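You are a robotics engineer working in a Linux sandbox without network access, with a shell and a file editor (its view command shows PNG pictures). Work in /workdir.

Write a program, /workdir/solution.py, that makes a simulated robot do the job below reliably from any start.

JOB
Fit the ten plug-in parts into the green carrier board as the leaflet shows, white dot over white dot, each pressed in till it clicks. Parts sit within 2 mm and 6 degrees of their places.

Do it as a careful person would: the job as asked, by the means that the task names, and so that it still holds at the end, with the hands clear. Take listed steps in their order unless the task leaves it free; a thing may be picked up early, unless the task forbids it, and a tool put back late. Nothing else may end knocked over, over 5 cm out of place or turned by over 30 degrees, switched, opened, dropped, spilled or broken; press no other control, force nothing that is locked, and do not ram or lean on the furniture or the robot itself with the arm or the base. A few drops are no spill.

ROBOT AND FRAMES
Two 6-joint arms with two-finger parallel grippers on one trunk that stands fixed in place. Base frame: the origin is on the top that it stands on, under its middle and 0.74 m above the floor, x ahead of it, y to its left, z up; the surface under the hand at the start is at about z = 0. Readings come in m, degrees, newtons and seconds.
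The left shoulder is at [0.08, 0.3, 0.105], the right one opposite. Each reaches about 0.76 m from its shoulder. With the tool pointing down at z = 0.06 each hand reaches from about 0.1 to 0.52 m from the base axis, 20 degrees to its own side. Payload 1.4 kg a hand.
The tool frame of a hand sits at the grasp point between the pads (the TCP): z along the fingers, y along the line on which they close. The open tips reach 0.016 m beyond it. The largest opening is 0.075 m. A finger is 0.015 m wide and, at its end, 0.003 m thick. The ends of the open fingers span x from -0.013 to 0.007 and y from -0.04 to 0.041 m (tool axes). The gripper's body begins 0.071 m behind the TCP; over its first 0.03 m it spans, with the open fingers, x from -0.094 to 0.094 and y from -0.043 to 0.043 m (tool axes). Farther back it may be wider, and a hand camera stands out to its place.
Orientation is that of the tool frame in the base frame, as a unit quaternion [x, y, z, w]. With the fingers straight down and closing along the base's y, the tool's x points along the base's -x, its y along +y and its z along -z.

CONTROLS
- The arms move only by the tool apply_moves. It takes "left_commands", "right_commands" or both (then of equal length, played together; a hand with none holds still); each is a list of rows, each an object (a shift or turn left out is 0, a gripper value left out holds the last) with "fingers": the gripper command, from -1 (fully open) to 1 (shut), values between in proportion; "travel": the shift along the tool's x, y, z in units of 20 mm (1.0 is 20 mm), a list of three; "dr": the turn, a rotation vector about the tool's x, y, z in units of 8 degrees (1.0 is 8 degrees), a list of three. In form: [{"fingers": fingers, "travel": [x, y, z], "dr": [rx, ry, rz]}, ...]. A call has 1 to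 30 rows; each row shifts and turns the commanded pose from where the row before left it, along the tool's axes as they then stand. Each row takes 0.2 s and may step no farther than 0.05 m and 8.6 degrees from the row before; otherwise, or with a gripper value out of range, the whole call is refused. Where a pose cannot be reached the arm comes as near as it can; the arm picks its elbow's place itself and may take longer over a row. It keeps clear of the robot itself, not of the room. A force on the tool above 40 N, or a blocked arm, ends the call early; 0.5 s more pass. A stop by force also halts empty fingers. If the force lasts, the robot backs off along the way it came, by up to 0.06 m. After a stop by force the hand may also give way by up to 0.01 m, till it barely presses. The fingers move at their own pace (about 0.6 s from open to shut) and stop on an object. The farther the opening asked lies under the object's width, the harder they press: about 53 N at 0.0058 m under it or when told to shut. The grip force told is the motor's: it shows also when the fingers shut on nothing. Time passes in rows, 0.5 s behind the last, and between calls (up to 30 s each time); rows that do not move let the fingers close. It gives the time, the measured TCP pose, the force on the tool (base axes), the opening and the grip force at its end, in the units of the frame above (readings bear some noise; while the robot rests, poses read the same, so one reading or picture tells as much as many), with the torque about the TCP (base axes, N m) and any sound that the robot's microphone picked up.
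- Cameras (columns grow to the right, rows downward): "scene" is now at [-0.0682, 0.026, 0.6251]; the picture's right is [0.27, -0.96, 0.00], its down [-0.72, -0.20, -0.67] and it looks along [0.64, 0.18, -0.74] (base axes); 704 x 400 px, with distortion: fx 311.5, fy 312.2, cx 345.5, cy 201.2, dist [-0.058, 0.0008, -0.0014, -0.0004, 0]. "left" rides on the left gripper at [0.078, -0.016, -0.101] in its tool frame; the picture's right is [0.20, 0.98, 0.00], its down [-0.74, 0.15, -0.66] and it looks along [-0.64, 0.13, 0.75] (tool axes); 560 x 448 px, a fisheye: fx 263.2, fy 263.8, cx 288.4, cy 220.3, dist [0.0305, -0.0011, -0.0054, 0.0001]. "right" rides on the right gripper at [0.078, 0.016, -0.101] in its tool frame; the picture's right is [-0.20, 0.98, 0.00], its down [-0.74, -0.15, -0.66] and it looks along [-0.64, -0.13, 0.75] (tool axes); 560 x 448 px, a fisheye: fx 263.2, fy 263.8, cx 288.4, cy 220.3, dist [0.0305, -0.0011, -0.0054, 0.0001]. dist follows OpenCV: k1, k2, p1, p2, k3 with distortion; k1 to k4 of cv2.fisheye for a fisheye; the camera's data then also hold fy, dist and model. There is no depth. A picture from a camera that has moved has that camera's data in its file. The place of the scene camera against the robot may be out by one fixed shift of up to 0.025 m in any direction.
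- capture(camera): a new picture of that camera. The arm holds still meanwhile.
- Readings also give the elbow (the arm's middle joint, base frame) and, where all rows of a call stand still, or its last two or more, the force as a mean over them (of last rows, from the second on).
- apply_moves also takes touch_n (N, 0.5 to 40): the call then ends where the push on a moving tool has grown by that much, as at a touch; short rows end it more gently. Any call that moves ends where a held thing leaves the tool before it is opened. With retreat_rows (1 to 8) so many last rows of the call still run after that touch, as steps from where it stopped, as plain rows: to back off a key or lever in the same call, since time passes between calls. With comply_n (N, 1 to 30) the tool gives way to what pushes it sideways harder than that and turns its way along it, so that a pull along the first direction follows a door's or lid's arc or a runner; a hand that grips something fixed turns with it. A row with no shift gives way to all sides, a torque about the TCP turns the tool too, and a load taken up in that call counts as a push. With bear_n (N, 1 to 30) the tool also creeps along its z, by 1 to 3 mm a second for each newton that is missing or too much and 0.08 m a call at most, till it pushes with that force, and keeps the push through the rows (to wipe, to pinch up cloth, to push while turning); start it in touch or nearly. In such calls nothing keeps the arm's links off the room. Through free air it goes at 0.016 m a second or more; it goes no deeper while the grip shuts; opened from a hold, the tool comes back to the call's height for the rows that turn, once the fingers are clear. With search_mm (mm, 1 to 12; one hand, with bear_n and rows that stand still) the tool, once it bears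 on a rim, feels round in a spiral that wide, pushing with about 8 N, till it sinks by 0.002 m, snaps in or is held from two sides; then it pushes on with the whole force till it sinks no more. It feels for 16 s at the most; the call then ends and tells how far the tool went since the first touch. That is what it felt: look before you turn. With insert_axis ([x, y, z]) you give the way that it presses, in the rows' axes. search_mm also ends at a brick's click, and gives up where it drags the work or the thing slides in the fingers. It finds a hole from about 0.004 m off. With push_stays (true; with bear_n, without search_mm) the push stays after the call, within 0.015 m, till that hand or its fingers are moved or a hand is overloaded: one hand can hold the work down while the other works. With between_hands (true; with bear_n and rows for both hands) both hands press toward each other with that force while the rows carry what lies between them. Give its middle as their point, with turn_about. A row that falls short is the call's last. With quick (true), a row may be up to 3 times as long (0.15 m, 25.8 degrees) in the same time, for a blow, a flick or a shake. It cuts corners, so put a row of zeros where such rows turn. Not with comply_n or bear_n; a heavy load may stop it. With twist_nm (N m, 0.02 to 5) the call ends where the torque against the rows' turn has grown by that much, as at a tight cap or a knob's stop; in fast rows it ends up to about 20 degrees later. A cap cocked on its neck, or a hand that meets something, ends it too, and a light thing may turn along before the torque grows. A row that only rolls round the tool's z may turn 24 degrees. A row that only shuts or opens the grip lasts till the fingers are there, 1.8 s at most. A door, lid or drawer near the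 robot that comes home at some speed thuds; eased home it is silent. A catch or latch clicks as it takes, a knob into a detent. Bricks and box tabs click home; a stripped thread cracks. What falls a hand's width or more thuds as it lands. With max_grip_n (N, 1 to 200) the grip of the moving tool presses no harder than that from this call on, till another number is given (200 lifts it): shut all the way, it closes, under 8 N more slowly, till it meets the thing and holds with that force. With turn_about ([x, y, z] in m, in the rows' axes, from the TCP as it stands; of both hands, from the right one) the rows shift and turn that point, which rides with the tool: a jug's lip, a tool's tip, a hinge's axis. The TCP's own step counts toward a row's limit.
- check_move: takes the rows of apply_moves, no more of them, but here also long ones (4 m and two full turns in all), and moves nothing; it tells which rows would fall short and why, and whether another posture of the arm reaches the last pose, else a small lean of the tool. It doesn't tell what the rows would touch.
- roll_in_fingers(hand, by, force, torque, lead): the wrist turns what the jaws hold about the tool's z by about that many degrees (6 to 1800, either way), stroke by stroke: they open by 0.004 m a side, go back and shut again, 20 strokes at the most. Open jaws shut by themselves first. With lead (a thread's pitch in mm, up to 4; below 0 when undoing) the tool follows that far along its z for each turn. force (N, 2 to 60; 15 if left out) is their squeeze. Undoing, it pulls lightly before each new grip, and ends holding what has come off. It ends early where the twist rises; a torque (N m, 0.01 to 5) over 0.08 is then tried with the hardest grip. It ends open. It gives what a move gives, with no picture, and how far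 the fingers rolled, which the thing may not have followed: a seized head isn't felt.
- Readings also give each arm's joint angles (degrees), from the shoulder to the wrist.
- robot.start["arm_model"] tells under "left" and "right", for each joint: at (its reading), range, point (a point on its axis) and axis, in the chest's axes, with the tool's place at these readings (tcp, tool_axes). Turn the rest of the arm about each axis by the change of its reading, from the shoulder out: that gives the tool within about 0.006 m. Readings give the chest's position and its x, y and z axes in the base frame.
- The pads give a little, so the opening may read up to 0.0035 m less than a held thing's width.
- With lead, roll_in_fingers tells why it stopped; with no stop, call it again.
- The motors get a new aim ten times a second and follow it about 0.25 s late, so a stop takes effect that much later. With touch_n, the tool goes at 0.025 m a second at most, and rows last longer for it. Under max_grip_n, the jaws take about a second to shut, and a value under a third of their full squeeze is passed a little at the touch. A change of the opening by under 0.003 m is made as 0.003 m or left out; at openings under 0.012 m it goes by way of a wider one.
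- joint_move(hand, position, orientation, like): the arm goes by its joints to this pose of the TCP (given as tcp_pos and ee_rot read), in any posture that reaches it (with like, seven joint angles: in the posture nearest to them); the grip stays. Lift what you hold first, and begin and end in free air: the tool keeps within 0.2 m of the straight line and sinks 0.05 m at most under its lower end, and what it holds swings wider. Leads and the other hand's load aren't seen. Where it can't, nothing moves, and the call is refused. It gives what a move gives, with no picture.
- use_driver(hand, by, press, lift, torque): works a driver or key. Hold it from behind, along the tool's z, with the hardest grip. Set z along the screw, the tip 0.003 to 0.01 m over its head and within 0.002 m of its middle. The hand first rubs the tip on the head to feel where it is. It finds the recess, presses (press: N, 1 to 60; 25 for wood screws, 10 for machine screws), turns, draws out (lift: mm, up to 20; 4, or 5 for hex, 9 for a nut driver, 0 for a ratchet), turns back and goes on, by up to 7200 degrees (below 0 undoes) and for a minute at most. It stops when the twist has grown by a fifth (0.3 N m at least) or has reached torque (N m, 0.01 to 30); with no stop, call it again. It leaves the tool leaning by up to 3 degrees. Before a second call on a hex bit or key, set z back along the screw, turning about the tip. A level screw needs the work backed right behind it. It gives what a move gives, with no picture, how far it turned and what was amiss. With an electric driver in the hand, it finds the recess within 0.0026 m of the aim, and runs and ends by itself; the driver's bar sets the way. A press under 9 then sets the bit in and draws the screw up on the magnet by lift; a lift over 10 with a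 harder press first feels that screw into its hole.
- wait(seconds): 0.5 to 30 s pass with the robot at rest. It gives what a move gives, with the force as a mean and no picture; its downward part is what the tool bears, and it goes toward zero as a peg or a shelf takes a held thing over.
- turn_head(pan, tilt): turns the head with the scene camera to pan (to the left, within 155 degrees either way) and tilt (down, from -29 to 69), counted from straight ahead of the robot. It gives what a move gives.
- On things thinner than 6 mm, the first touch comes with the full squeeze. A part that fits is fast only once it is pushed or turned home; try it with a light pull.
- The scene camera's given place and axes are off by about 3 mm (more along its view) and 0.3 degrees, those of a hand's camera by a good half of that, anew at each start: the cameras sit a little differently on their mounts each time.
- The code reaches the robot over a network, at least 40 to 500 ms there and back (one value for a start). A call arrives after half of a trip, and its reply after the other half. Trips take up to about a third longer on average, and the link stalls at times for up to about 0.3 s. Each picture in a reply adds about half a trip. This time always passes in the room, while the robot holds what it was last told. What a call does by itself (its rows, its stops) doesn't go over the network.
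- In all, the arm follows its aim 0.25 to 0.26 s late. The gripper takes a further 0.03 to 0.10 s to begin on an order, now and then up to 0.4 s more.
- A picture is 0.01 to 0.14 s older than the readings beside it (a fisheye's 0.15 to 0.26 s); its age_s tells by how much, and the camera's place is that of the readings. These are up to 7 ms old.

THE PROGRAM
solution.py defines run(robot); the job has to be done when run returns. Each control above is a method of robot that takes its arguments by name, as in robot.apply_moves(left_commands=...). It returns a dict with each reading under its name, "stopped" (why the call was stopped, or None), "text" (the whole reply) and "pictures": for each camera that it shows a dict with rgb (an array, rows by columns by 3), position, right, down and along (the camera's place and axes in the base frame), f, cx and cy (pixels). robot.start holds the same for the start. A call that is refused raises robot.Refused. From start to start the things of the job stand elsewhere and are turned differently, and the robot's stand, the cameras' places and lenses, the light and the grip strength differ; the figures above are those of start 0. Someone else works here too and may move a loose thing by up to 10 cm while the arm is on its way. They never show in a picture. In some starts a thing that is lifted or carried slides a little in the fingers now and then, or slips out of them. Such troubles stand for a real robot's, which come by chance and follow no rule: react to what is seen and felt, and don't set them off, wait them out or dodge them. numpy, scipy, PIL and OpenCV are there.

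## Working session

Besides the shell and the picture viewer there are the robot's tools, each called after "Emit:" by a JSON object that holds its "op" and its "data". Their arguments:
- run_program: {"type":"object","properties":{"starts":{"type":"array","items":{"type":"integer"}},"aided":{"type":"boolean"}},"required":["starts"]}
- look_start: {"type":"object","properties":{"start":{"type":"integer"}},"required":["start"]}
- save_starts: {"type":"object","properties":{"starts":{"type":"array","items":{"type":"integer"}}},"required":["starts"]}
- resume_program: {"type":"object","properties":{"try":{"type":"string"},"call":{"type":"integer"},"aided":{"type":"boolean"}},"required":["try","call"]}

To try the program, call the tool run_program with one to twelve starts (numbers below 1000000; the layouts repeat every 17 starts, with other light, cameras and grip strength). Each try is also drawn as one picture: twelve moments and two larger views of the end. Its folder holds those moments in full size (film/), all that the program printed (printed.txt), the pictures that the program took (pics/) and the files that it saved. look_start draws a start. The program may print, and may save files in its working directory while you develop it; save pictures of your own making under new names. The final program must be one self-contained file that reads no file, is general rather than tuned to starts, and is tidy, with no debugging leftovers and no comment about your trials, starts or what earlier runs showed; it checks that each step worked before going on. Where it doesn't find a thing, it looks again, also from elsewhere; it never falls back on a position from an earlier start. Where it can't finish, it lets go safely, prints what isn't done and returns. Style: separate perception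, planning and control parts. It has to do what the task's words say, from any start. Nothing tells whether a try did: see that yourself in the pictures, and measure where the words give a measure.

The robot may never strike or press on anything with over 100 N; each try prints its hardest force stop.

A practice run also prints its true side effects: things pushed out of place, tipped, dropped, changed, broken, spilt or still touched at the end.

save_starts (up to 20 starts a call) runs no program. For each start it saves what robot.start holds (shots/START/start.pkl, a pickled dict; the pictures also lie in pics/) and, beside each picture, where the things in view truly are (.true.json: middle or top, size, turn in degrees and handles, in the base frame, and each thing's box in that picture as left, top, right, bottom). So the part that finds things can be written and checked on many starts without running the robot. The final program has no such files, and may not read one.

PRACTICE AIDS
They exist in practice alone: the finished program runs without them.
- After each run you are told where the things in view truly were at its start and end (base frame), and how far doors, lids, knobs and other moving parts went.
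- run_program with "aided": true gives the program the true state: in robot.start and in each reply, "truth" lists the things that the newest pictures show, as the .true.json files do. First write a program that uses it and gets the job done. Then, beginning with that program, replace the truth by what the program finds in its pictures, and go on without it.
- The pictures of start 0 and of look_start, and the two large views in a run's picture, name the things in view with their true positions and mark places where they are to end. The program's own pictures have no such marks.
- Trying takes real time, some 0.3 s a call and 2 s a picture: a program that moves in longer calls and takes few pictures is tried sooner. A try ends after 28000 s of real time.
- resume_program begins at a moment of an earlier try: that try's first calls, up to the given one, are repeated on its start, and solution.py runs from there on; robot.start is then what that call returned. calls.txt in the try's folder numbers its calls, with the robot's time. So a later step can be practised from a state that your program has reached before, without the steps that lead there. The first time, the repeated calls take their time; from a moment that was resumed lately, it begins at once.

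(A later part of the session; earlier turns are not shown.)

```bash
cd /workdir && wc -l src/* && cat src/g_job.py
```

```text
    14 src/0_head.py
    80 src/a_geometry.py
    86 src/a_kinematics.py
    91 src/b_solids.py
   195 src/b_things.py
   260 src/c_render.py
   241 src/d_views.py
   241 src/d_z_finding.py
   142 src/e_room.py
   266 src/e_z_plans.py
   234 src/f_control.py
   429 src/g_job.py
  2279 total
# =============================================================================
# CONTROL: looking round
# =============================================================================

PARK = rad(-80), 0.22, 0.15       # swing, reach and height of an idle hand
HEAD_TILT = 56
BENCH_HALF_WIDTH = 0.53           # parts are sought this far to either side of the board
CLOSE_LOOK = 0.9 * MM             # the size of a pixel from which a part can be placed exactly


class Workplace:
    """Keeps the world's model up with what the cameras show, and takes the hands through that world."""

    def __init__(self, robot):
        self.robot, self.hands = robot, {name: Hand(robot, name) for name in SIDES}
        self.scene_shift, self.world, self.calibration = np.zeros(3), None, None

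    # ---- moving about

    def other(self, hand):
        return next(other for other in self.hands.values() if other is not hand)

    def room(self, hand, but=None, free_place=None):
        """What a hand must keep clear of while the other one is parked."""
        other = self.other(hand).arm
        return Room(hand.arm, self.world.blocks(but, free_place), arm_rods(other, other.posture(*PARK)))

    def way(self, hand, joints, opening=None, grip=None):
        """A clear path to some joint angles."""
        if not hand.aim_known:
            hand.sync()
        load = carry(grip.held, grip.part.model.outline) if grip else np.zeros((0, 3))
        path = route(self.room(hand, grip and grip.part), hand.joints, joints, max(hand.opening, opening or 0), load)
        if path is None:
            raise Setback("there is no clear way")
        return path

    def travel(self, hand, joints, opening=None):
        hand.follow(self.way(hand, joints, opening), opening)

    def park(self, hand):
        if not hand.parked:
            self.travel(hand, hand.arm.posture(*PARK))
            hand.parked = True

    def use(self, name):
        """A hand that is ready to work, with the other one out of its way."""
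        hand = self.hands[name]
        self.park(self.other(hand))
        if not hand.calibrated:
            self.calibrate(hand)
        return hand

    # ---- getting to know the place

    def scene_view(self, data, joints):
        picture = Picture(data)
        view = View(picture, shift(*self.scene_shift) @ picture.given, picture.valid)
        arms = [rod for hand, q in zip(self.hands.values(), joints) for rod in arm_rods(hand.arm, q)]
        return View(picture, view.camera, ~outline_mask(view, rods=arms))

    def hand_view(self, hand):
        view = hand.view()
        rods = arm_rods(hand.arm, hand.joints)[:1] + arm_rods(self.other(hand).arm, self.other(hand).joints)
        return View(view.picture, view.camera, view.usable & ~outline_mask(view, rods=rods), view.props)

    def scene_shot(self, pan):
        self.robot.turn_head(pan=pan, tilt=HEAD_TILT)
        return self.robot.capture(camera="scene")["pictures"]["scene"], [hand.joints for hand in self.hands.values()]

    def set_up(self):
        """Draws the hands back, finds the board and the leaflet, calibrates an arm and looks for the parts."""
        shots = [(self.robot.start["pictures"]["scene"], [hand.joints for hand in self.hands.values()])]
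        for hand in self.hands.values():
            hand.sync()
            back = hand.arm.posture(hand.joints[0], *PARK[1:], hand.joints[5])
            hand.follow([*span(hand.joints, back, rad(5))[1:], *span(back, hand.arm.posture(*PARK), rad(6))[1:]])
            hand.parked = True
        board, leaflet = NO_FIT, None
        for pan in (0, 35, -35):
            shots.insert(0, self.scene_shot(pan))
            views = [self.scene_view(*shot) for shot in shots]
            board, leaflet = max(board, find_board(views[0]), key=agreement_of), find_leaflet(views)
            if board.pose is not None and leaflet is not None:
                break
        else:
            raise Setback("the board or the leaflet isn't to be seen")
        seen_at = place_of(board.pose)
        self.world = World(spin(Z, heading(board.pose), (*seen_at[:2], BOARD_HEIGHT)), leaflet)
        self.calibration = Calibration(dict(zip((hand.arm for hand in self.hands.values()), shots[-1][1])), self.world.board)
        self.use(min(self.hands, key=lambda name: norm(self.hands[name].arm.foot - seen_at)))
        self.scene_shift = place_of(self.world.board) - seen_at
        views = [self.scene_view(*shot) for shot in shots]
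        corrected = find_leaflet(views)
        self.world.leaflet = leaflet if corrected is None else corrected
        note("set up", self.world.board, self.scene_shift, self.world.leaflet)  # DEBUG
        for view in reversed(views):
            self.observe(view)

    def calibrate(self, hand):
        """Looks at the board from several sides, to learn the arm's errors and the camera's place on the hand."""
        arm, mounts = hand.arm, []
        joints, costs = viewpoints(self.room(hand), place_of(self.world.board), 0.21, 0.04)
        joints = joints[costs < costs.min(initial=np.inf) + 0.7]
        chosen = list(joints[spread_out(joints * (2, 2, 2, 1.5, 1.5, 1), 6)])
        while chosen:
            try:
                self.travel(hand, chosen.pop(int(norm(chosen - hand.joints, axis=1).argmin())), 0.05)
            except Setback:
                continue
            view = hand.view()
            doubt = 0.045 if len(self.calibration.sightings[arm]) < 2 else 0.015
            board = fit_board(view, self.world.board, doubt, riders=self.world.riders())
            if board.pose is not None:
                note("calibrate", board.agreement, twist_between(self.world.board, board.pose))  # DEBUG
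                self.calibration.add(arm, hand.joints, inv(view.camera) @ board.pose)
                self.world.board = self.calibration.board
                mounts.append(fit_fingers(view, [(board_model(), board.pose)]))
                note("   mount", mounts[-1].agreement, place_of(mounts[-1].pose))  # DEBUG
        if len(mounts) < 2:
            hand.blind = self.other(hand).calibrated
            raise Setback(f"the {hand.name} hand's camera doesn't see the board")
        mounts = [place_of(mount.pose) for mount in mounts if mount.agreement > 0.75]
        if mounts:
            arm.mount = frame(arm.mount[:3, :3], np.median(mounts, 0))
        self.calibration.solve()
        self.world.board, hand.calibrated = self.calibration.board, True
        note("calibrated", hand.name, deg(arm.joint_errors), place_of(arm.mount))  # DEBUG

    # ---- keeping track of the loose parts

    def observe(self, view, focus=None):
        """Brings the list of loose parts up to date with a view. The part in focus is placed exactly, or struck off."""
        world = self.world
        hidden = outline_mask(view, world.fixed_blocks() + ROBOT_BLOCKS, ROBOT_RODS)
        for model, pose in view.props:
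            hidden |= Drawing(view.picture, [(model, inv(view.camera) @ pose)], (0, 0, *view.picture.size), 1).cover(0) > 0
        hidden, seen = grow(hidden, 2), []
        for blob in find_blobs(view, hidden):
            near = [part for part in world.loose + world.lost if part not in seen and norm((part.middle - blob.middle)[:2]) < 0.025]
            part = min(near, key=lambda part: (part in world.lost, norm(part.middle - blob.middle)), default=Part())
            if abs(blob.middle[Y] - world.board[Y, 3]) > BENCH_HALF_WIDTH or (part in world.lost and not blob.whole):
                continue
            sharper = blob.whole and (part.certainty == GLIMPSED or (focus is None and blob.pixel_size < 0.5 * part.pixel_size))
            if part is focus or part not in world.loose:
                if not self.identify(blob, part, part is focus):
                    continue
            elif sharper:
                self.identify(blob, part, False)
            seen.append(part)
        if focus is not None and focus not in seen:
            world.lose(focus)
        world.lost = [part for part in world.lost if part not in seen]
        world.loose = seen + [part for part in world.loose if part not in seen and not view.shows_bare(part.middle, hidden)]
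        listed(self, view)  # DEBUG

    def identify(self, blob, part, exactly):
        """Tells whether a patch is one of the parts that are still wanted, and if so notes it."""
        kinds = {PLACES[place].kind for place in range(len(PLACES)) if place not in self.world.seated}
        tries = [(kinds, False)] + [(kinds, True)] * bool(blob.pixel_size < CLOSE_LOOK and (exactly or blob.whole))
        best = Sighting(None, None, 0.0)
        expected = [blob.recall(part.kind, part.pose)] if exactly and part.pixel_size < CLOSE_LOOK else []
        for some, tumbled in [([part.kind], False)] * exactly + tries:
            sightings = blob.recognise(some, tumbled)
            found = blob.pinpoint(sightings, self.world.fixtures(), expected) if exactly else sightings[0]
            best = max(best, found, key=lambda s: s.score)
            if best.score > 0.75:
                break
        identified(self, blob, best, exactly)  # DEBUG
        certainty = CERTAIN if exactly else SEEN if blob.whole else GLIMPSED
        enough = best.score > (0.25 if certainty == SEEN and part.certainty == GLIMPSED else 0.5)
        if enough:
            part.see(best.kind, best.pose, blob.pixel_size, certainty)
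        return enough

    def inspect(self, point, distance, focus=None):
        """Looks at a point with whichever hand sees it best."""
        options = [(cost + norm(hand.arm.foot - point), name, joints) for name, hand in self.hands.items() if not hand.blind
                   for joints, cost in zip(*(best[:3] for best in viewpoints(self.room(hand), point, distance, 0.012)))]
        for _, name, joints in sorted(options, key=lambda option: option[0]):
            with suppress(Setback):
                self.travel(self.use(name), joints, FULL_OPENING)
                return self.observe(self.hand_view(self.hands[name]), focus)
        if focus is not None:
            self.world.lose(focus)

    def survey(self, pan):
        for hand in self.hands.values():
            self.park(hand)
        self.observe(self.scene_view(*self.scene_shot(pan)))

    def searches(self, kind, near):
        """Ever wider looks for a part, one after another."""
        def closer_looks(kinds, certainty):
            for part in sorted(self.world.loose, key=lambda part: (part.kind != kind, part.certainty, norm(part.middle - near))):
                if part in self.world.loose and part.kind in kinds and part.certainty <= certainty:
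                    yield partial(self.inspect, part.middle, 0.17, part)

        yield from closer_looks([kind], GLIMPSED)
        yield partial(self.survey, 0)
        yield from closer_looks([kind], GLIMPSED)
        yield partial(self.inspect, near, 0.2)
        yield from closer_looks(SYMMETRY, SEEN)
        spots = [np.array([x, y, 0.01]) for x in (0.12, 0.28, 0.44) for y in self.world.board[Y, 3] + np.linspace(-0.4, 0.4, 5)]
        for look in [partial(self.survey, 40), partial(self.survey, -40),
                     *(partial(self.inspect, spot, 0.24) for spot in sorted(spots, key=lambda spot: norm(spot - near)))]:
            yield look
            yield from closer_looks(SYMMETRY, SEEN)

    def find(self, kind, near):
        """A loose part of a kind, or None. If none is known, it is sought from the head and with the hands."""
        def known():
            parts = [part for part in self.world.loose if part.kind == kind and part.certainty > GLIMPSED]
            return min(parts, key=lambda part: (part.setbacks // 3, norm(part.middle - near)), default=None)

        for look in self.searches(kind, near):
            if known():
                break
            with suppress(Setback):
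                look()
        return known()


# =============================================================================
# CONTROL: the job
# =============================================================================

ORDER = [0, 1, 2, 3, 4, 5, 6, 9, 7, 8]    # the leaflet leaves the order of the last three free
MOST_GRASPS = 12                          # for one place
RIM = 0.0059                              # a plug that rests on its socket stands this much too high
HOVER = 0.003                             # over the rim, while the plug is lined up
MOST_LANDINGS = 7                         # for one grasp
FEEL_N, PRESS_N = 12, (20, 30)


class Job(Workplace):
    def run(self):
        with suppress(Setback):
            self.set_up()
            for place in ORDER * 2:
                if place not in self.world.seated:
                    self.fill(place)
        for hand in self.hands.values():
            with suppress(Setback):
                self.park(hand)
        missing = [place for place in ORDER if self.world is None or place not in self.world.seated]
        print("Not fitted: " + ", ".join(PLACES[place].kind for place in missing) if missing else "All ten parts are fitted.")

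    def fill(self, place):
        """Gets a part into one place of the board, by as many grasps as it takes."""
        near = place_of(self.world.seat(place))
        for _ in range(MOST_GRASPS):
            part = self.find(PLACES[place].kind, near)
            if part is None:
                return
            note("=====", place, part.kind, part.middle)  # DEBUG
            try:
                step = self.hover_over(part, place)
                self.handle(self.hands[step.hand], part, place, step)
            except Setback as setback:
                note("SETBACK", setback)  # DEBUG
                part.setbacks += 1
            if place in self.world.seated:
                return
            near = part.middle

    def hover_over(self, part, place):
        """Brings a hand over a part, looks at it closely and gives the step to take with it."""
        step, looks, kind = None, 0, part.kind
        while looks < 5:
            if part not in self.world.loose or part.kind != kind:
                raise Setback("the part isn't where it was seen")
            rooms = {name: self.room(hand, part, place) for name, hand in self.hands.items() if not hand.blind}
            step = Journey(self.world, part, place, rooms).next_step(step)
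            planned(self, part, step)  # DEBUG
            if step is None:
                if looks:
                    break
                self.inspect(part.middle, 0.17, part)
                looks += 1
                continue
            hand = self.use(step.hand)
            hover = lookout(hand.arm, step.grasp)
            distance, angle = gap_between(hand.pose, hand.arm.true_pose(hover))
            there = looks and distance < 0.015 and angle < rad(20)
            try:
                hand.set_opening(opening_for(rooms[step.hand], step))
                path = [] if there else self.way(hand, hover)
                if not hand.can_follow([*path, *hand.line(raised(step.grasp, APPROACH / 2), step.grasp)]):
                    raise Setback("the arm can't get down to the part")
                if there:
                    return step
                hand.follow(path)
            except Setback as setback:
                note("   bad hold", setback)  # DEBUG
                part.bad_grasps.add((step.hand, step.number, step.variant))
                continue
            self.observe(self.hand_view(hand), part)
            looks += 1
            if part not in self.world.loose:
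                part.awkward_holds.add((step.hand, step.number))
        raise Setback("there is no way to take the part")

    def handle(self, hand, part, place, step):
        """Picks a part up and plugs it in or sets it down. Whatever happens, the hand ends empty and clear."""
        grip = None
        try:
            grip = self.pick_up(hand, part, step)
            if step.final:
                self.plug_in(grip, place, step.target)
            else:
                self.set_down(grip, step.target)
        except Setback as setback:
            note("   trouble:", setback)  # DEBUG
            with suppress(Setback):
                if grip and grip.holds:
                    self.withdraw(grip)
                    hold = step.hold._replace(tool=inv(grip.held))
                    self.set_down(grip, nearest_rest(self.world, self.room(hand, part), part, hold, hand.pose))
            part.awkward_holds.add((step.hand, step.number))
            raise
        finally:
            self.let_go(hand)

    def let_go(self, hand):
        if not hand.aim_known:
            hand.sync()
        hand.set_opening(hand.opening + FINGER_ROOM + 0.003)
        hand.rise(APPROACH + 0.008)
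        hand.view()  # DEBUG

    def withdraw(self, grip):
        grip.hand.sync()
        grip.hand.rise(max(BOARD_HEIGHT + APPROACH - grip.pose[Z, 3], 0.005))

    def pick_up(self, hand, part, step):
        """Takes a part from the table, and gives its pose in the tool's frame."""
        hold, opening = step.hold, hand.opening
        hand.glide(raised(step.grasp, APPROACH - 0.003))
        for height in (0, 0.0025):    # fingers that are too low close on a module's wider PCB
            if hand.settle(raised(step.grasp, height), 0.0015, 3) > 0.004:
                raise Setback("the fingers don't get down to the part")
            hand.close()
            if hand.opening < hold.width + 0.002:
                break
            note("   wide", hand.opening * 1000)  # DEBUG
            hand.set_opening(opening)
        if not hold.width - 0.004 < hand.opening < hold.width + 0.002:
            note("   width", hand.opening * 1000)  # DEBUG
            raise Setback("the fingers haven't closed on the part as planned")
        off = twist_between(np.eye(4), inv(hand.pose) @ raised(part.pose, height) @ hold.tool)
        grasped(self, hand, part, step, off)  # DEBUG
        return Grip(hand, part, nudge(np.eye(4), off * (1, 0, 1, 0, 1, 0)) @ inv(hold.tool))

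    def bring(self, grip, target):
        """Carries a part to above a pose."""
        hand = grip.hand
        if grip.pose[Z, 3] < APPROACH:
            hand.rise(APPROACH)
            grip.check(hand.view(), self.world.fixtures())
        joints = hand.arm.joints_for(raised(eased(grip.tool_for(target)), APPROACH))
        if limit_margin(joints) < rad(-3):
            raise Setback("the part can't be brought there as it is held")
        hand.follow(self.way(hand, within_limits(joints, rad(0.5)), grip=grip))

    def set_down(self, grip, target):
        hand, part = grip.hand, grip.part
        self.bring(grip, target)
        with suppress(Setback):
            grip.check(hand.view(), self.world.fixtures())
        tool = eased(grip.tool_for(target))
        lowest = carry(tool @ grip.held, part.model.points)[:, Z].min()
        hand.glide(raised(tool, 0.006 - lowest))
        hand.glide(raised(tool, -0.003 - lowest))
        part.see(part.kind, target)
        part.bad_grasps.clear()

    def look_at_socket(self, grip, seat):
        """The seat as the hand's camera shows it. The held part's pose is brought up to date, too."""
        view, carried = grip.hand.view(), [(grip.part.model, grip.pose)]
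        board = fit_board(view, self.world.board, 0, carried, self.world.riders())
        if board.pose is None:
            board = fit_board(view, self.world.board, 0.015, carried, self.world.riders())
        if board.pose is None:
            raise Setback("the board isn't seen")
        correction = board.pose @ inv(self.world.board)
        grip.check(view, [(model, correction @ pose) for model, pose in self.world.fixtures()])
        at_socket(self, grip, board, correction @ seat)  # DEBUG
        return correction @ seat

    def plug_in(self, grip, place, seat):
        """Lowers the plug onto its socket till it sinks in, and presses it home."""
        hand, search = grip.hand, SocketSearch()
        self.bring(grip, seat)
        hand.clicked = False
        for _ in range(MOST_LANDINGS):
            self.land(grip, seat, search.aim)
            rim = inv(hand.pose) @ self.look_at_socket(grip, seat) @ shift(0, 0, RIM)
            offset = place_of(inv(rim) @ grip.held)
            for force in PRESS_N:
                if not hand.clicked and (offset[Z] < -0.0015 or norm(offset[:2]) < 0.0007):
                    with suppress(Setback):
                        hand.bear(force, 8)
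            hand.sync()
            if hand.clicked:
                self.look_at_socket(grip, seat)  # DEBUG
                self.world.loose.remove(grip.part)
                self.world.seated.add(place)
                return
            search.missed(grip.rests_on(rim)[:2], offset[:2] - search.aim)
            note("   miss", grip.rests_on(rim), "drift", np.r_[search.drifts[-1], 0])  # DEBUG
        raise Setback("the part doesn't go in")

    def land(self, grip, seat, offset):
        """Lines the plug up over a spot of its socket, and sets it down there with a light push."""
        hand = grip.hand
        hand.glide(raised(grip.tool_for(seat), RIM + 0.012))
        hand.sync()
        seen_seat = self.look_at_socket(grip, seat)
        goal, plug = grip.tool_for(seen_seat @ shift(*offset, RIM)), place_of(grip.held)
        hand.glide(raised(goal, HOVER + 0.001))
        hand.poise(goal, plug, HOVER)
        hand.lower(goal, plug, RIM + 0.004)
        landed(self, hand, seen_seat, grip.held, offset)  # DEBUG
        hand.bear(FEEL_N, 5)


def run(robot):
    Job(robot).run()
```

```bash
cd /workdir && cat src/e_room.py && cat src/d_z_finding.py
```

```text
# =============================================================================
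# PLANNING: what stands where, and how far a hand stays from it
# =============================================================================

Block = namedtuple("Block", "pose half")     # an oriented box: its middle's frame and half its size
Clearance = namedtuple("Clearance", "things robot table")
FAR = 0.05                                   # clearances beyond this are all alike
LINK_RADIUS = 0.045


def block(pose, low, high):
    return Block(pose @ shift(*np.add(low, high) / 2), np.subtract(high, low) / 2)


ROBOT_RODS = [((0.06, y, 0), (0.06, y, 0.10), 0.048) for y in (-0.3, 0.3)] + [((-0.03, 0, 0), (-0.03, 0, 0.06), 0.076)]
MAST = ((-0.03, 0, 0.07), (-0.09, 0, 0.6), 0.04)
ROBOT_BLOCKS = [block(shift(0.06, y + step, 0), (-0.037, -0.034, -0.1), (0.037, 0.034, 0.009))
                for y in (-0.3, 0.3) for step in (-0.07, 0.07)]
# The robot keeps its hands out of these, though they are empty.
FOOT_GUARDS = [block(shift(0.06, y, 0), (-0.026, -0.096, -0.1), (0.026, 0.096, 0.05)) for y in (-0.3, 0.3)]

GLIMPSED, SEEN, CERTAIN = range(3)    # a part has been seen in part from afar, whole from afar, or closely


class Part:
    """A loose part, and what has gone wrong with it so far."""

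    def __init__(self):
        self.kind = self.pose = self.model = None
        self.pixel_size, self.certainty, self.setbacks = np.inf, GLIMPSED, 0
        self.bad_grasps, self.awkward_holds = set(), set()    # those that can't be had, and those that have failed

    def see(self, kind, pose, pixel_size=np.inf, certainty=CERTAIN):
        if kind == "buzzer" and pose[Z, Z] > 0.99:
            pose = pose @ spin(Z, -heading(pose))
        if self.kind != kind or norm(carry(pose, self.model.middle) - self.middle) > 0.015:
            self.bad_grasps.clear()
        self.kind, self.pose, self.model = kind, pose, part_model(kind)
        self.pixel_size, self.certainty = pixel_size, certainty
        return self

    @property
    def middle(self):
        return carry(self.pose, self.model.middle)


class World:
    """All that is known of the work area."""

    def __init__(self, board, leaflet):
        self.board, self.leaflet = board, leaflet
        self.loose, self.lost, self.seated = [], [], set()

    def lose(self, part):
        """Strikes a part off the list, since a close look hasn't shown it."""
        self.loose.remove(part)
        self.lost.append(part)

    def seat(self, place):
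        return self.board @ seat_on_board(place)

    def riders(self):
        """The seated parts, with their poses on the board."""
        return [(part_model(PLACES[place].kind), seat_on_board(place)) for place in self.seated]

    def fixtures(self):
        return [(board_model(), self.board)] + [(model, self.board @ pose) for model, pose in self.riders()]

    def fixed_blocks(self):
        blocks = [block(self.board, solid.low, solid.high) for solid in board_model().solids[:2]]
        blocks += [block(self.seat(place), *box) for place in self.seated for box in part_boxes(PLACES[place].kind)]
        return blocks + [block(self.leaflet, (-0.004, -0.215, 0), (0.15, 0.215, 0.305))]

    def blocks(self, but=None, free_place=None):
        """Boxes round everything but one part and the socket that it goes to."""
        blocks = [block(part.pose, part.model.low, part.model.high) for part in self.loose
                  if part is not but and part.certainty > GLIMPSED]
        blocks += [block(self.board, solid.low, solid.high) for place in set(range(len(PLACES))) - self.seated - {free_place}
                   for solid in board_model().sockets[place]]
        return blocks + self.fixed_blocks()


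@lru_cache(64)
def gripper_points(opening):
    """Points on the gripper, in the tool's frame (opening in mm)."""
    points = []
    for z in (16.3, 11, 5, -3, -12, -26, -40, -55):
        back, front, outer = (np.interp(-z, (-16.3, 12, 55), v) for v in ((-6.6, -33, -98), (6.6, 13, 22), (3, 8, 26)))
        for x, side, y in itertools.product(span(back, front, 8 if z > -10 else 22), (-1, 1), (0, outer)):
            points.append((x, side * (opening / 2 + (y if x > -50 else y / 2)), z))
    points += itertools.product(span(-95, 28, 35), span(-47, 47, 35), (-70, -100))
    return np.array(points) * MM


def hand_points(arm, opening):
    housing = np.array(list(itertools.product((-14, 0, 14), (-14, 14), (-24, 0)))) * MM
    return np.vstack([gripper_points(2 * round(opening / 2 / MM)), carry(arm.mount, housing),
                      span(place_of(arm.mount), (0, 0, -0.13), 0.025)])


def arm_rods(arm, joints):
    shoulder, elbow, wrist, roll, tool = map(place_of, arm.true_links(joints))
    return [(shoulder, elbow, LINK_RADIUS), (elbow, wrist, 0.06), (wrist, roll, 0.06), (roll, (roll + 2 * tool) / 3, 0.09)]


def distance_to_blocks(points, blocks):
    """Each point's distance to the nearest block; below 0 inside one."""
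    flat = points.reshape(-1, 3)
    (x, y, z), nearest = flat.T.copy(), np.full(len(flat), 1.0)
    for pose, half in blocks:
        middle, reach = place_of(pose), np.abs(pose[:3, :3]) @ half + FAR + LINK_RADIUS * (half[Z] > 0.1)
        near = np.flatnonzero((np.abs(x - middle[X]) < reach[X]) & (np.abs(y - middle[Y]) < reach[Y])
                              & (z < middle[Z] + reach[Z]))
        outside = np.abs((flat[near] - middle) @ pose[:3, :3]) - half
        nearest[near] = np.minimum(nearest[near], norm(np.maximum(outside, 0), axis=1) + np.minimum(outside.max(1), 0))
    return nearest.reshape(points.shape[:-1])


def distance_to_rod(points, a, b, radius):
    offset, length = points - a, np.subtract(b, a)
    along = np.clip((offset * length).sum(-1) / (length ** 2).sum(-1), 0, 1)
    return norm(offset - along[..., None] * length, axis=-1) - radius


class Room:
    """What one arm has to keep clear of."""

    def __init__(self, arm, blocks, other_arm):
        self.arm, self.blocks, self.rods = arm, blocks, [*ROBOT_RODS, MAST, *other_arm]

    def clearance(self, joints, opening, load=np.zeros((0, 3))):
        """How far the arm stays from things, the robot's body and the table, at each of some joint angles."""
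        shoulder, elbow, wrist, roll, tool = self.arm.true_links(joints)
        hand = carry(tool, np.vstack([load, hand_points(self.arm, opening)]))
        motors = np.concatenate([place_of(wrist)[:, None], carry(roll, [(0, 0, 0), (0, 0, 0.045)])], 1)
        points = np.concatenate([hand, motors], 1)
        radii = np.r_[np.zeros(hand.shape[1]), [LINK_RADIUS] * motors.shape[1]]
        rods = self.rods + [(place_of(shoulder)[:, None], place_of(elbow)[:, None], 0.04)]
        body = [distance_to_rod(points[:, ::-2], *rod) - radii[::-2] for rod in rods]
        body += [distance_to_blocks(hand, ROBOT_BLOCKS + FOOT_GUARDS)]
        return Clearance(np.minimum((distance_to_blocks(points, self.blocks) - radii).min(1), FAR),
                         np.minimum(np.concatenate(body, 1).min(1), FAR), hand[..., Z].min(1))
# =============================================================================
# PERCEPTION: finding the board, the leaflet and the parts
# =============================================================================

Sighting = namedtuple("Sighting", "kind pose score")
LEAFLET_WIDTH, LEAFLET_LEAN = 0.42, rad(27)
SHEEN = np.float32([0.9, 1.0, 1.3])    # the lamps' white, as a multiple of the table's colour


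def find_board(view):
    """The board in a scene view, wherever and however it lies."""
    tint, ground = view.picture.rgb / view.light, view.ground(BOARD_HEIGHT)
    green = (tint[..., 1] > 1.6 * tint[..., 0]) & (tint[..., 1] > 1.2 * tint[..., 2]) & in_work_area(ground) & view.usable
    count, labels, stats, _ = cv2.connectedComponentsWithStats(grow(green, 2).astype(np.uint8))
    best = NO_FIT
    for label in 1 + np.argsort(-stats[1:, cv2.CC_STAT_AREA])[:3]:
        middle, size, angle = cv2.minAreaRect(ground[green & (labels == label)][:, :2].astype(np.float32))
        if not 0.1 < max(size) < 0.3:
            continue
        turns = sorted(rad(angle + np.arange(0, 360, 90)), key=np.sin)
        for turn, (x, y) in itertools.product(turns, sorted(itertools.product((0, -0.015, 0.015), repeat=2), key=norm)):
            guess = spin(Z, turn, (middle[0] + x, middle[1] + y, BOARD_HEIGHT))
            fit = view.fit(board_model(), guess, belief(guess, guess, [30, 30, 15], [0.5, 0.5, 8]), (4, 3, 2, 1, 0.6))
            best = max(best, fit, key=agreement_of)
            if best.agreement > 0.75:
                return best
    return best if best.agreement > 0.6 else NO_FIT


def find_leaflet(views):
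    """The leaflet's frame, at the middle of its lower edge, where paper meets table; None if it isn't seen."""
    cell, best, best_score = 0.004, None, 0.4
    ahead, across = np.meshgrid(np.arange(0.25, 0.66, cell), np.arange(-0.8, 0.8, cell), indexing="ij")
    papers = []
    for view in views:
        tint = (blur(view.picture.rgb, 0.7) + 0.02) / (view.light + 0.02)
        papers.append(np.clip(np.log(tint[..., 2] / tint[..., 0]) / 0.14, 0, 1) * (tint[..., 1] > 0.6))
    for yaw in rad(np.arange(-30, 31, 1.5)):
        points = carry(spin(Z, yaw), np.stack([ahead, across, 0 * ahead], -1))
        seen = [view.sees(points).astype(np.float32) for view in views]
        paper = sum(s * cv2.remap(p, view.pixels(points).astype(np.float32), None, cv2.INTER_LINEAR)
                    for view, p, s in zip(views, papers, seen))

        def strip(width, rows, cols=0):
            mean = [cv2.blur(image, (round(width / cell), 3)) for image in (paper, sum(seen))]
            return np.roll((mean[0] + 0.05) / (mean[1] + 0.1), (-rows, -round(cols / cell)), (0, 1))

        beyond = LEAFLET_WIDTH / 2 + 0.02
        score = strip(LEAFLET_WIDTH, 2) - strip(LEAFLET_WIDTH, -2) - 0.15 * (strip(0.03, 2, beyond) + strip(0.03, 2, -beyond))
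        score[~in_work_area(points)] = 0
        at = np.unravel_index(score[3:-3].argmax(), score[3:-3].shape)
        if score[3:-3][at] > best_score:
            best, best_score = spin(Z, yaw, points[3:-3][at]) @ spin(Y, LEAFLET_LEAN), score[3:-3][at]
    return best


def outline_mask(view, blocks=(), rods=()):
    """The pixels that some blocks and rods cover."""
    mask, back = np.zeros(view.usable.shape, np.uint8), inv(view.camera)
    cube = np.array([p for p in itertools.product((-1, -0.5, 0, 0.5, 1), repeat=3) if 1 in np.abs(p)])
    for pose, half in blocks:
        points = carry(back, np.maximum(carry(pose, cube * half), (-np.inf, -np.inf, 0)))
        points = points[points[:, Z] > 0.25 * norm(points, axis=1)]
        if len(points) > 2:
            cv2.fillConvexPoly(mask, cv2.convexHull(view.picture.project(points).round().astype(np.int32)), 1)
    for a, b, radius in rods:
        for point in carry(back, span(a, b, 0.015)):
            if point[Z] > max(0.4 * norm(point), 0.12):
                size = view.picture.focal[0] * radius / (norm(point) if view.picture.fisheye else point[Z])
                cv2.circle(mask, tuple(int(v) for v in view.picture.project(point)), int(size), 1, -1)
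    return mask > 0


class Blob:
    """A patch that differs from its backdrop, to be explained by one of the parts."""

    def __init__(self, view, mask, open_ground, backdrop=1.0, floor=0.0):
        self.view, self.floor, self.slide = view, floor, 16 if floor else 8
        self.middle = view.ground(floor + 0.01)[mask].mean(0)
        self.pixel_size = norm(self.middle - place_of(view.camera)) / view.picture.focal[0]
        self.whole = open_ground[grow(mask, 2)].mean() > 0.97
        near = grow(mask, 3) & open_ground
        seen = (np.sqrt(view.contrast) - 1) * near[..., None]
        unexplained = ((np.sqrt(view.contrast) - np.sqrt(backdrop)) ** 2).sum(-1) * near
        layers = np.dstack([2 * seen, -1.0 * open_ground, unexplained - (seen ** 2).sum(-1)])
        self._layers = np.pad(layers.astype(np.float32), ((self.slide,) * 2,) * 2 + ((0, 0),))
        self._energy = unexplained.sum() + 1e-6

    def explain(self, kind, pose, slide=True, sheen=0.2):
        """The share of the patch's contrast that a part explains, slid to where it does so best."""
        model, view = part_model(kind), self.view
        left, top, right, bottom = window = view.window(model, pose, 3)
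        if min(right - left, bottom - top) < 4:
            return Sighting(kind, pose, -1.0)
        drawing = view.drawing([(model, pose)], window, 1 + (self.pixel_size > 1.2 * MM or not slide))
        gloss = sheen * np.sqrt(drawing.expected.max(1)) * (drawing.owner == 0)
        drawn = np.sqrt(drawing.paint(np.hypot(drawing.expected, gloss[:, None] * SHEEN), 1.2)) - 1
        layers = self._layers[top:bottom + 2 * self.slide, left:right + 2 * self.slide]
        gain = (cv2.matchTemplate(layers[..., :4], np.dstack([drawn, (drawn ** 2).sum(-1)]), cv2.TM_CCORR)
                + cv2.matchTemplate(layers[..., 4], blur(drawing.cover(0), 1.2) ** 2, cv2.TM_CCORR))
        row, col = np.unravel_index(gain.argmax(), gain.shape) if slide else (self.slide, self.slide)
        middle = carry(pose, model.middle)
        moved = view.point_at(view.pixels(middle) + (col - self.slide, row - self.slide), middle[Z])
        return Sighting(kind, shift(*(moved - middle)) @ pose, gain[row, col] / self._energy)

    def sightings(self, ways, step):
        """Some parts, each resting in some way, at every so many degrees; the best first."""
        yaws = spin(Z, rad(np.arange(0, 360, step)), (*self.middle[:2], self.floor))
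        return sorted((self.explain(kind, pose) for kind, face in ways for pose in yaws @ face), key=score_of, reverse=True)

    def recall(self, kind, pose):
        """A part that rests as it was seen to, where the patch is."""
        return self.explain(kind, shift(*self.middle[:2], self.floor) @ on_table(part_model(kind), pose))

    def recognise(self, kinds):
        """The likeliest parts and poses among those in which parts are laid out."""
        ways = [(kind, face) for kind in kinds for face in resting_faces(kind)[:1 + (kind in PLUGS)]]
        return self.sightings(sorted(ways, key=lambda way: -self.sightings([way], 51.5)[0].score)[:3], 15)

    def recognise_fallen(self, kind):
        """The likeliest poses of a part, however it is tilted."""
        return self.sightings([(kind, tilt) for tilt in any_tilts(kind)], 24)

    def pinpoint(self, sightings, others, expected=(), fallen=False):
        """The best of some sightings on the table once each has been fitted closely. The expected ones are always tried."""
        likely, results = [s for s in sightings if s.score > sightings[0].score - 0.2], []
        for kind, pose, _ in distinct([*expected, *likely], 10 if fallen else 5):
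            model, tilt = part_model(kind), 12 if fallen else 0.1
            fit = self.view.fit(model, pose, belief(pose, np.eye(4), [10, 10, 1.5], [tilt, tilt, 10]), (3, 2, 1.2, 0.7), others)
            if fit.pose is not None:
                height = on_table(model, fit.pose)[Z, 3]
                score = (fit.agreement + max(self.explain(kind, fit.pose, False, sheen).score for sheen in (0, 0.3, 0.55))) / 2
                score -= 10 * max(abs(fit.pose[Z, 3] - height) - 0.004, 0)
                results.append(Sighting(kind, along_sight(fit.pose, place_of(self.view.camera), shift(0, 0, height)), score))
        self.results = sorted(results, key=lambda s: -s.score)  # DEBUG
        return max(results, key=score_of, default=sightings[0]._replace(score=0.0))


def score_of(sighting):
    return sighting.score


def distinct(sightings, count):
    """The first few sightings that look unlike each other."""
    chosen = []
    for new in sightings:
        alike = new.pose @ spin(Z, np.linspace(0, 2 * np.pi, SYMMETRY[new.kind], endpoint=False))
        if len(chosen) < count and all(old.kind != new.kind or norm(twist_between(alike, old.pose)[:, 3:], axis=1).min() > rad(35)
                                       for old in chosen):
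            chosen.append(new)
    return chosen


def find_blobs(view, hidden):
    """The patches of a part's size on the table, outside the hidden pixels."""
    ground, camera = view.ground(0.01), place_of(view.camera)
    open_ground = view.usable & ~hidden & in_work_area(ground) & (norm(ground - camera, axis=-1) < 2.2 * camera[Z])
    count, labels, stats, centres = cv2.connectedComponentsWithStats((open_ground & ~view.bare).astype(np.uint8))
    blobs = []
    for label in range(1, count):
        pixel_size = norm(view.point_at(centres[label], 0.01) - place_of(view.camera)) / view.picture.focal[0]
        area, extent = stats[label, cv2.CC_STAT_AREA] * pixel_size ** 2, stats[label, 2:4].max() * pixel_size
        if area > 90 * MM ** 2 and extent < 0.11:
            border = grow(labels == label, 2) & (labels != label)
            if view.bare[border].mean() > 0.4 and in_work_area(ground[border]).all():
                blobs.append(Blob(view, labels == label, open_ground))
    return blobs


def backdrop_of(view, things):
    """The contrast that a view would have with just these things on the table, and with the lamps' sheen that it shows."""
    drawing = view.drawing(things)
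    colours = drawing.seen_colours(view.usable, drawing.expected * view.light, 300) / view.light
    backdrop = drawing.paint(np.where(drawing.owner[:, None] < 0, 1, colours), 1.2)
    sheen = cv2.medianBlur(((view.contrast ** 2 - backdrop ** 2) / SHEEN ** 2).min(-1).clip(0), 5)
    return np.sqrt(backdrop ** 2 + cv2.erode(sheen, np.ones((3, 3)))[..., None] * SHEEN ** 2)


class StraySearch:
    """Finds a part that has fallen onto the board or beside it, from several views."""

    def __init__(self, views, world, kind):
        self.views, self.board, self.kind, self.model = views, world.board, kind, part_model(kind)
        self.things = world.fixtures() + [(part.model, part.pose) for part in world.loose if part.certainty > GLIMPSED]
        self.blocks, self.size = world.blocks(), norm(self.model.high - self.model.low)

    def best(self):
        """The part's pose, or None."""
        found = [self._verify(blobs, pose) for blobs in self._odd_spots() if len(blobs) > 1 for pose in self._guesses(blobs)]
        self.found = sorted(found, key=score_of, reverse=True)  # DEBUG
        return max((sighting for sighting in found if sighting.score > 0), key=score_of, default=NO_FIT).pose

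    def _odd_spots(self):
        """For each of the spots that look least as they should, a blob in each view of it."""
        grid = carry(self.board, np.stack([*np.mgrid[-140:140, -105:105], np.full((280, 210), 8)], -1) * MM)
        backdrops, logs = [backdrop_of(view, self.things) for view in self.views], 0
        for view, backdrop in zip(self.views, backdrops):
            error = blur(np.minimum(norm(np.sqrt(view.contrast) - np.sqrt(backdrop), axis=-1), 0.35), 1.5) + 0.02
            logs += view.sees(grid) * np.log(cv2.remap(error, view.pixels(grid).astype(np.float32), None, cv2.INTER_NEAREST) + 1e-6)
        count = sum(view.sees(grid) for view in self.views)
        oddness = blur(np.exp(2 * logs / np.maximum(count, 1)) * (count > 1), 0.18 * self.size / MM)
        for _ in range(4):
            spot = grid[np.unravel_index(oddness.argmax(), oddness.shape)]
            oddness[norm(grid - spot, axis=-1) < 0.025] = 0
            yield [Blob(view, norm(view.ground(spot[Z]) - spot, axis=-1) < self.size / 2 + 0.012, view.usable, backdrop, BOARD_HEIGHT)
                   for view, backdrop in zip(self.views, backdrops) if view.sees(spot[None])[0]]

    def _support(self, pose):
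        """1 for a part that rests on something, less if it floats or is sunk in."""
        points = carry(pose, self.model.points)
        return np.exp(-(min(distance_to_blocks(points, self.blocks).min(), points[:, Z].min()) / 0.007) ** 2)

    def _share(self, blobs, pose):
        return np.mean([blob.explain(self.kind, pose, False).score for blob in blobs])

    def _guesses(self, blobs):
        """Poses that one view suggests and the others bear out."""
        guesses = []
        for blob in blobs:
            for _, pose, _ in distinct(blob.recognise_fallen(self.kind), 10):
                sight = unit(carry(pose, self.model.middle) - place_of(blob.view.camera))
                poses = [shift(*sight * depth * MM) @ pose for depth in range(-12, 13, 4)]
                guesses.append(max((Sighting(self.kind, pose, self._share(blobs, pose) * self._support(pose)) for pose in poses),
                                   key=score_of))
        return [guess.pose for guess in sorted(guesses, key=score_of, reverse=True)[:10]]

    def _verify(self, blobs, pose):
        """A guess fitted to the views in turn, and scored by how much better they are explained with it."""
        agreements, misfits = [], []
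        for sigmas, view in itertools.product([(3, 2), (1.9, 1.2), (1.2,)], [blob.view for blob in blobs]):
            prior = belief(pose, facing_camera(view, place_of(pose)), [4, 4, 0.5], [8] * 3)
            fit = view.fit(self.model, pose, prior, sigmas, self.things)
            if fit.pose is None:
                return Sighting(self.kind, pose, 0)
            pose, agreements = fit.pose, agreements[1 - len(blobs):] + [fit.agreement]
        for blob in blobs:
            window = blob.view.window(self.model, pose, 6)
            misfits.append([blob.view.misfit(self.things + part, window) * blob.pixel_size ** 2 for part in ([], [(self.model, pose)])])
        (before, after), agreement = np.mean(misfits, 0), np.mean(agreements)
        sure = agreement > 0.68 and after < 0.75 * before and self._share(blobs, pose) > 0
        return Sighting(self.kind, pose, sure * (before - after) * agreement ** 2 * self._support(pose))
```

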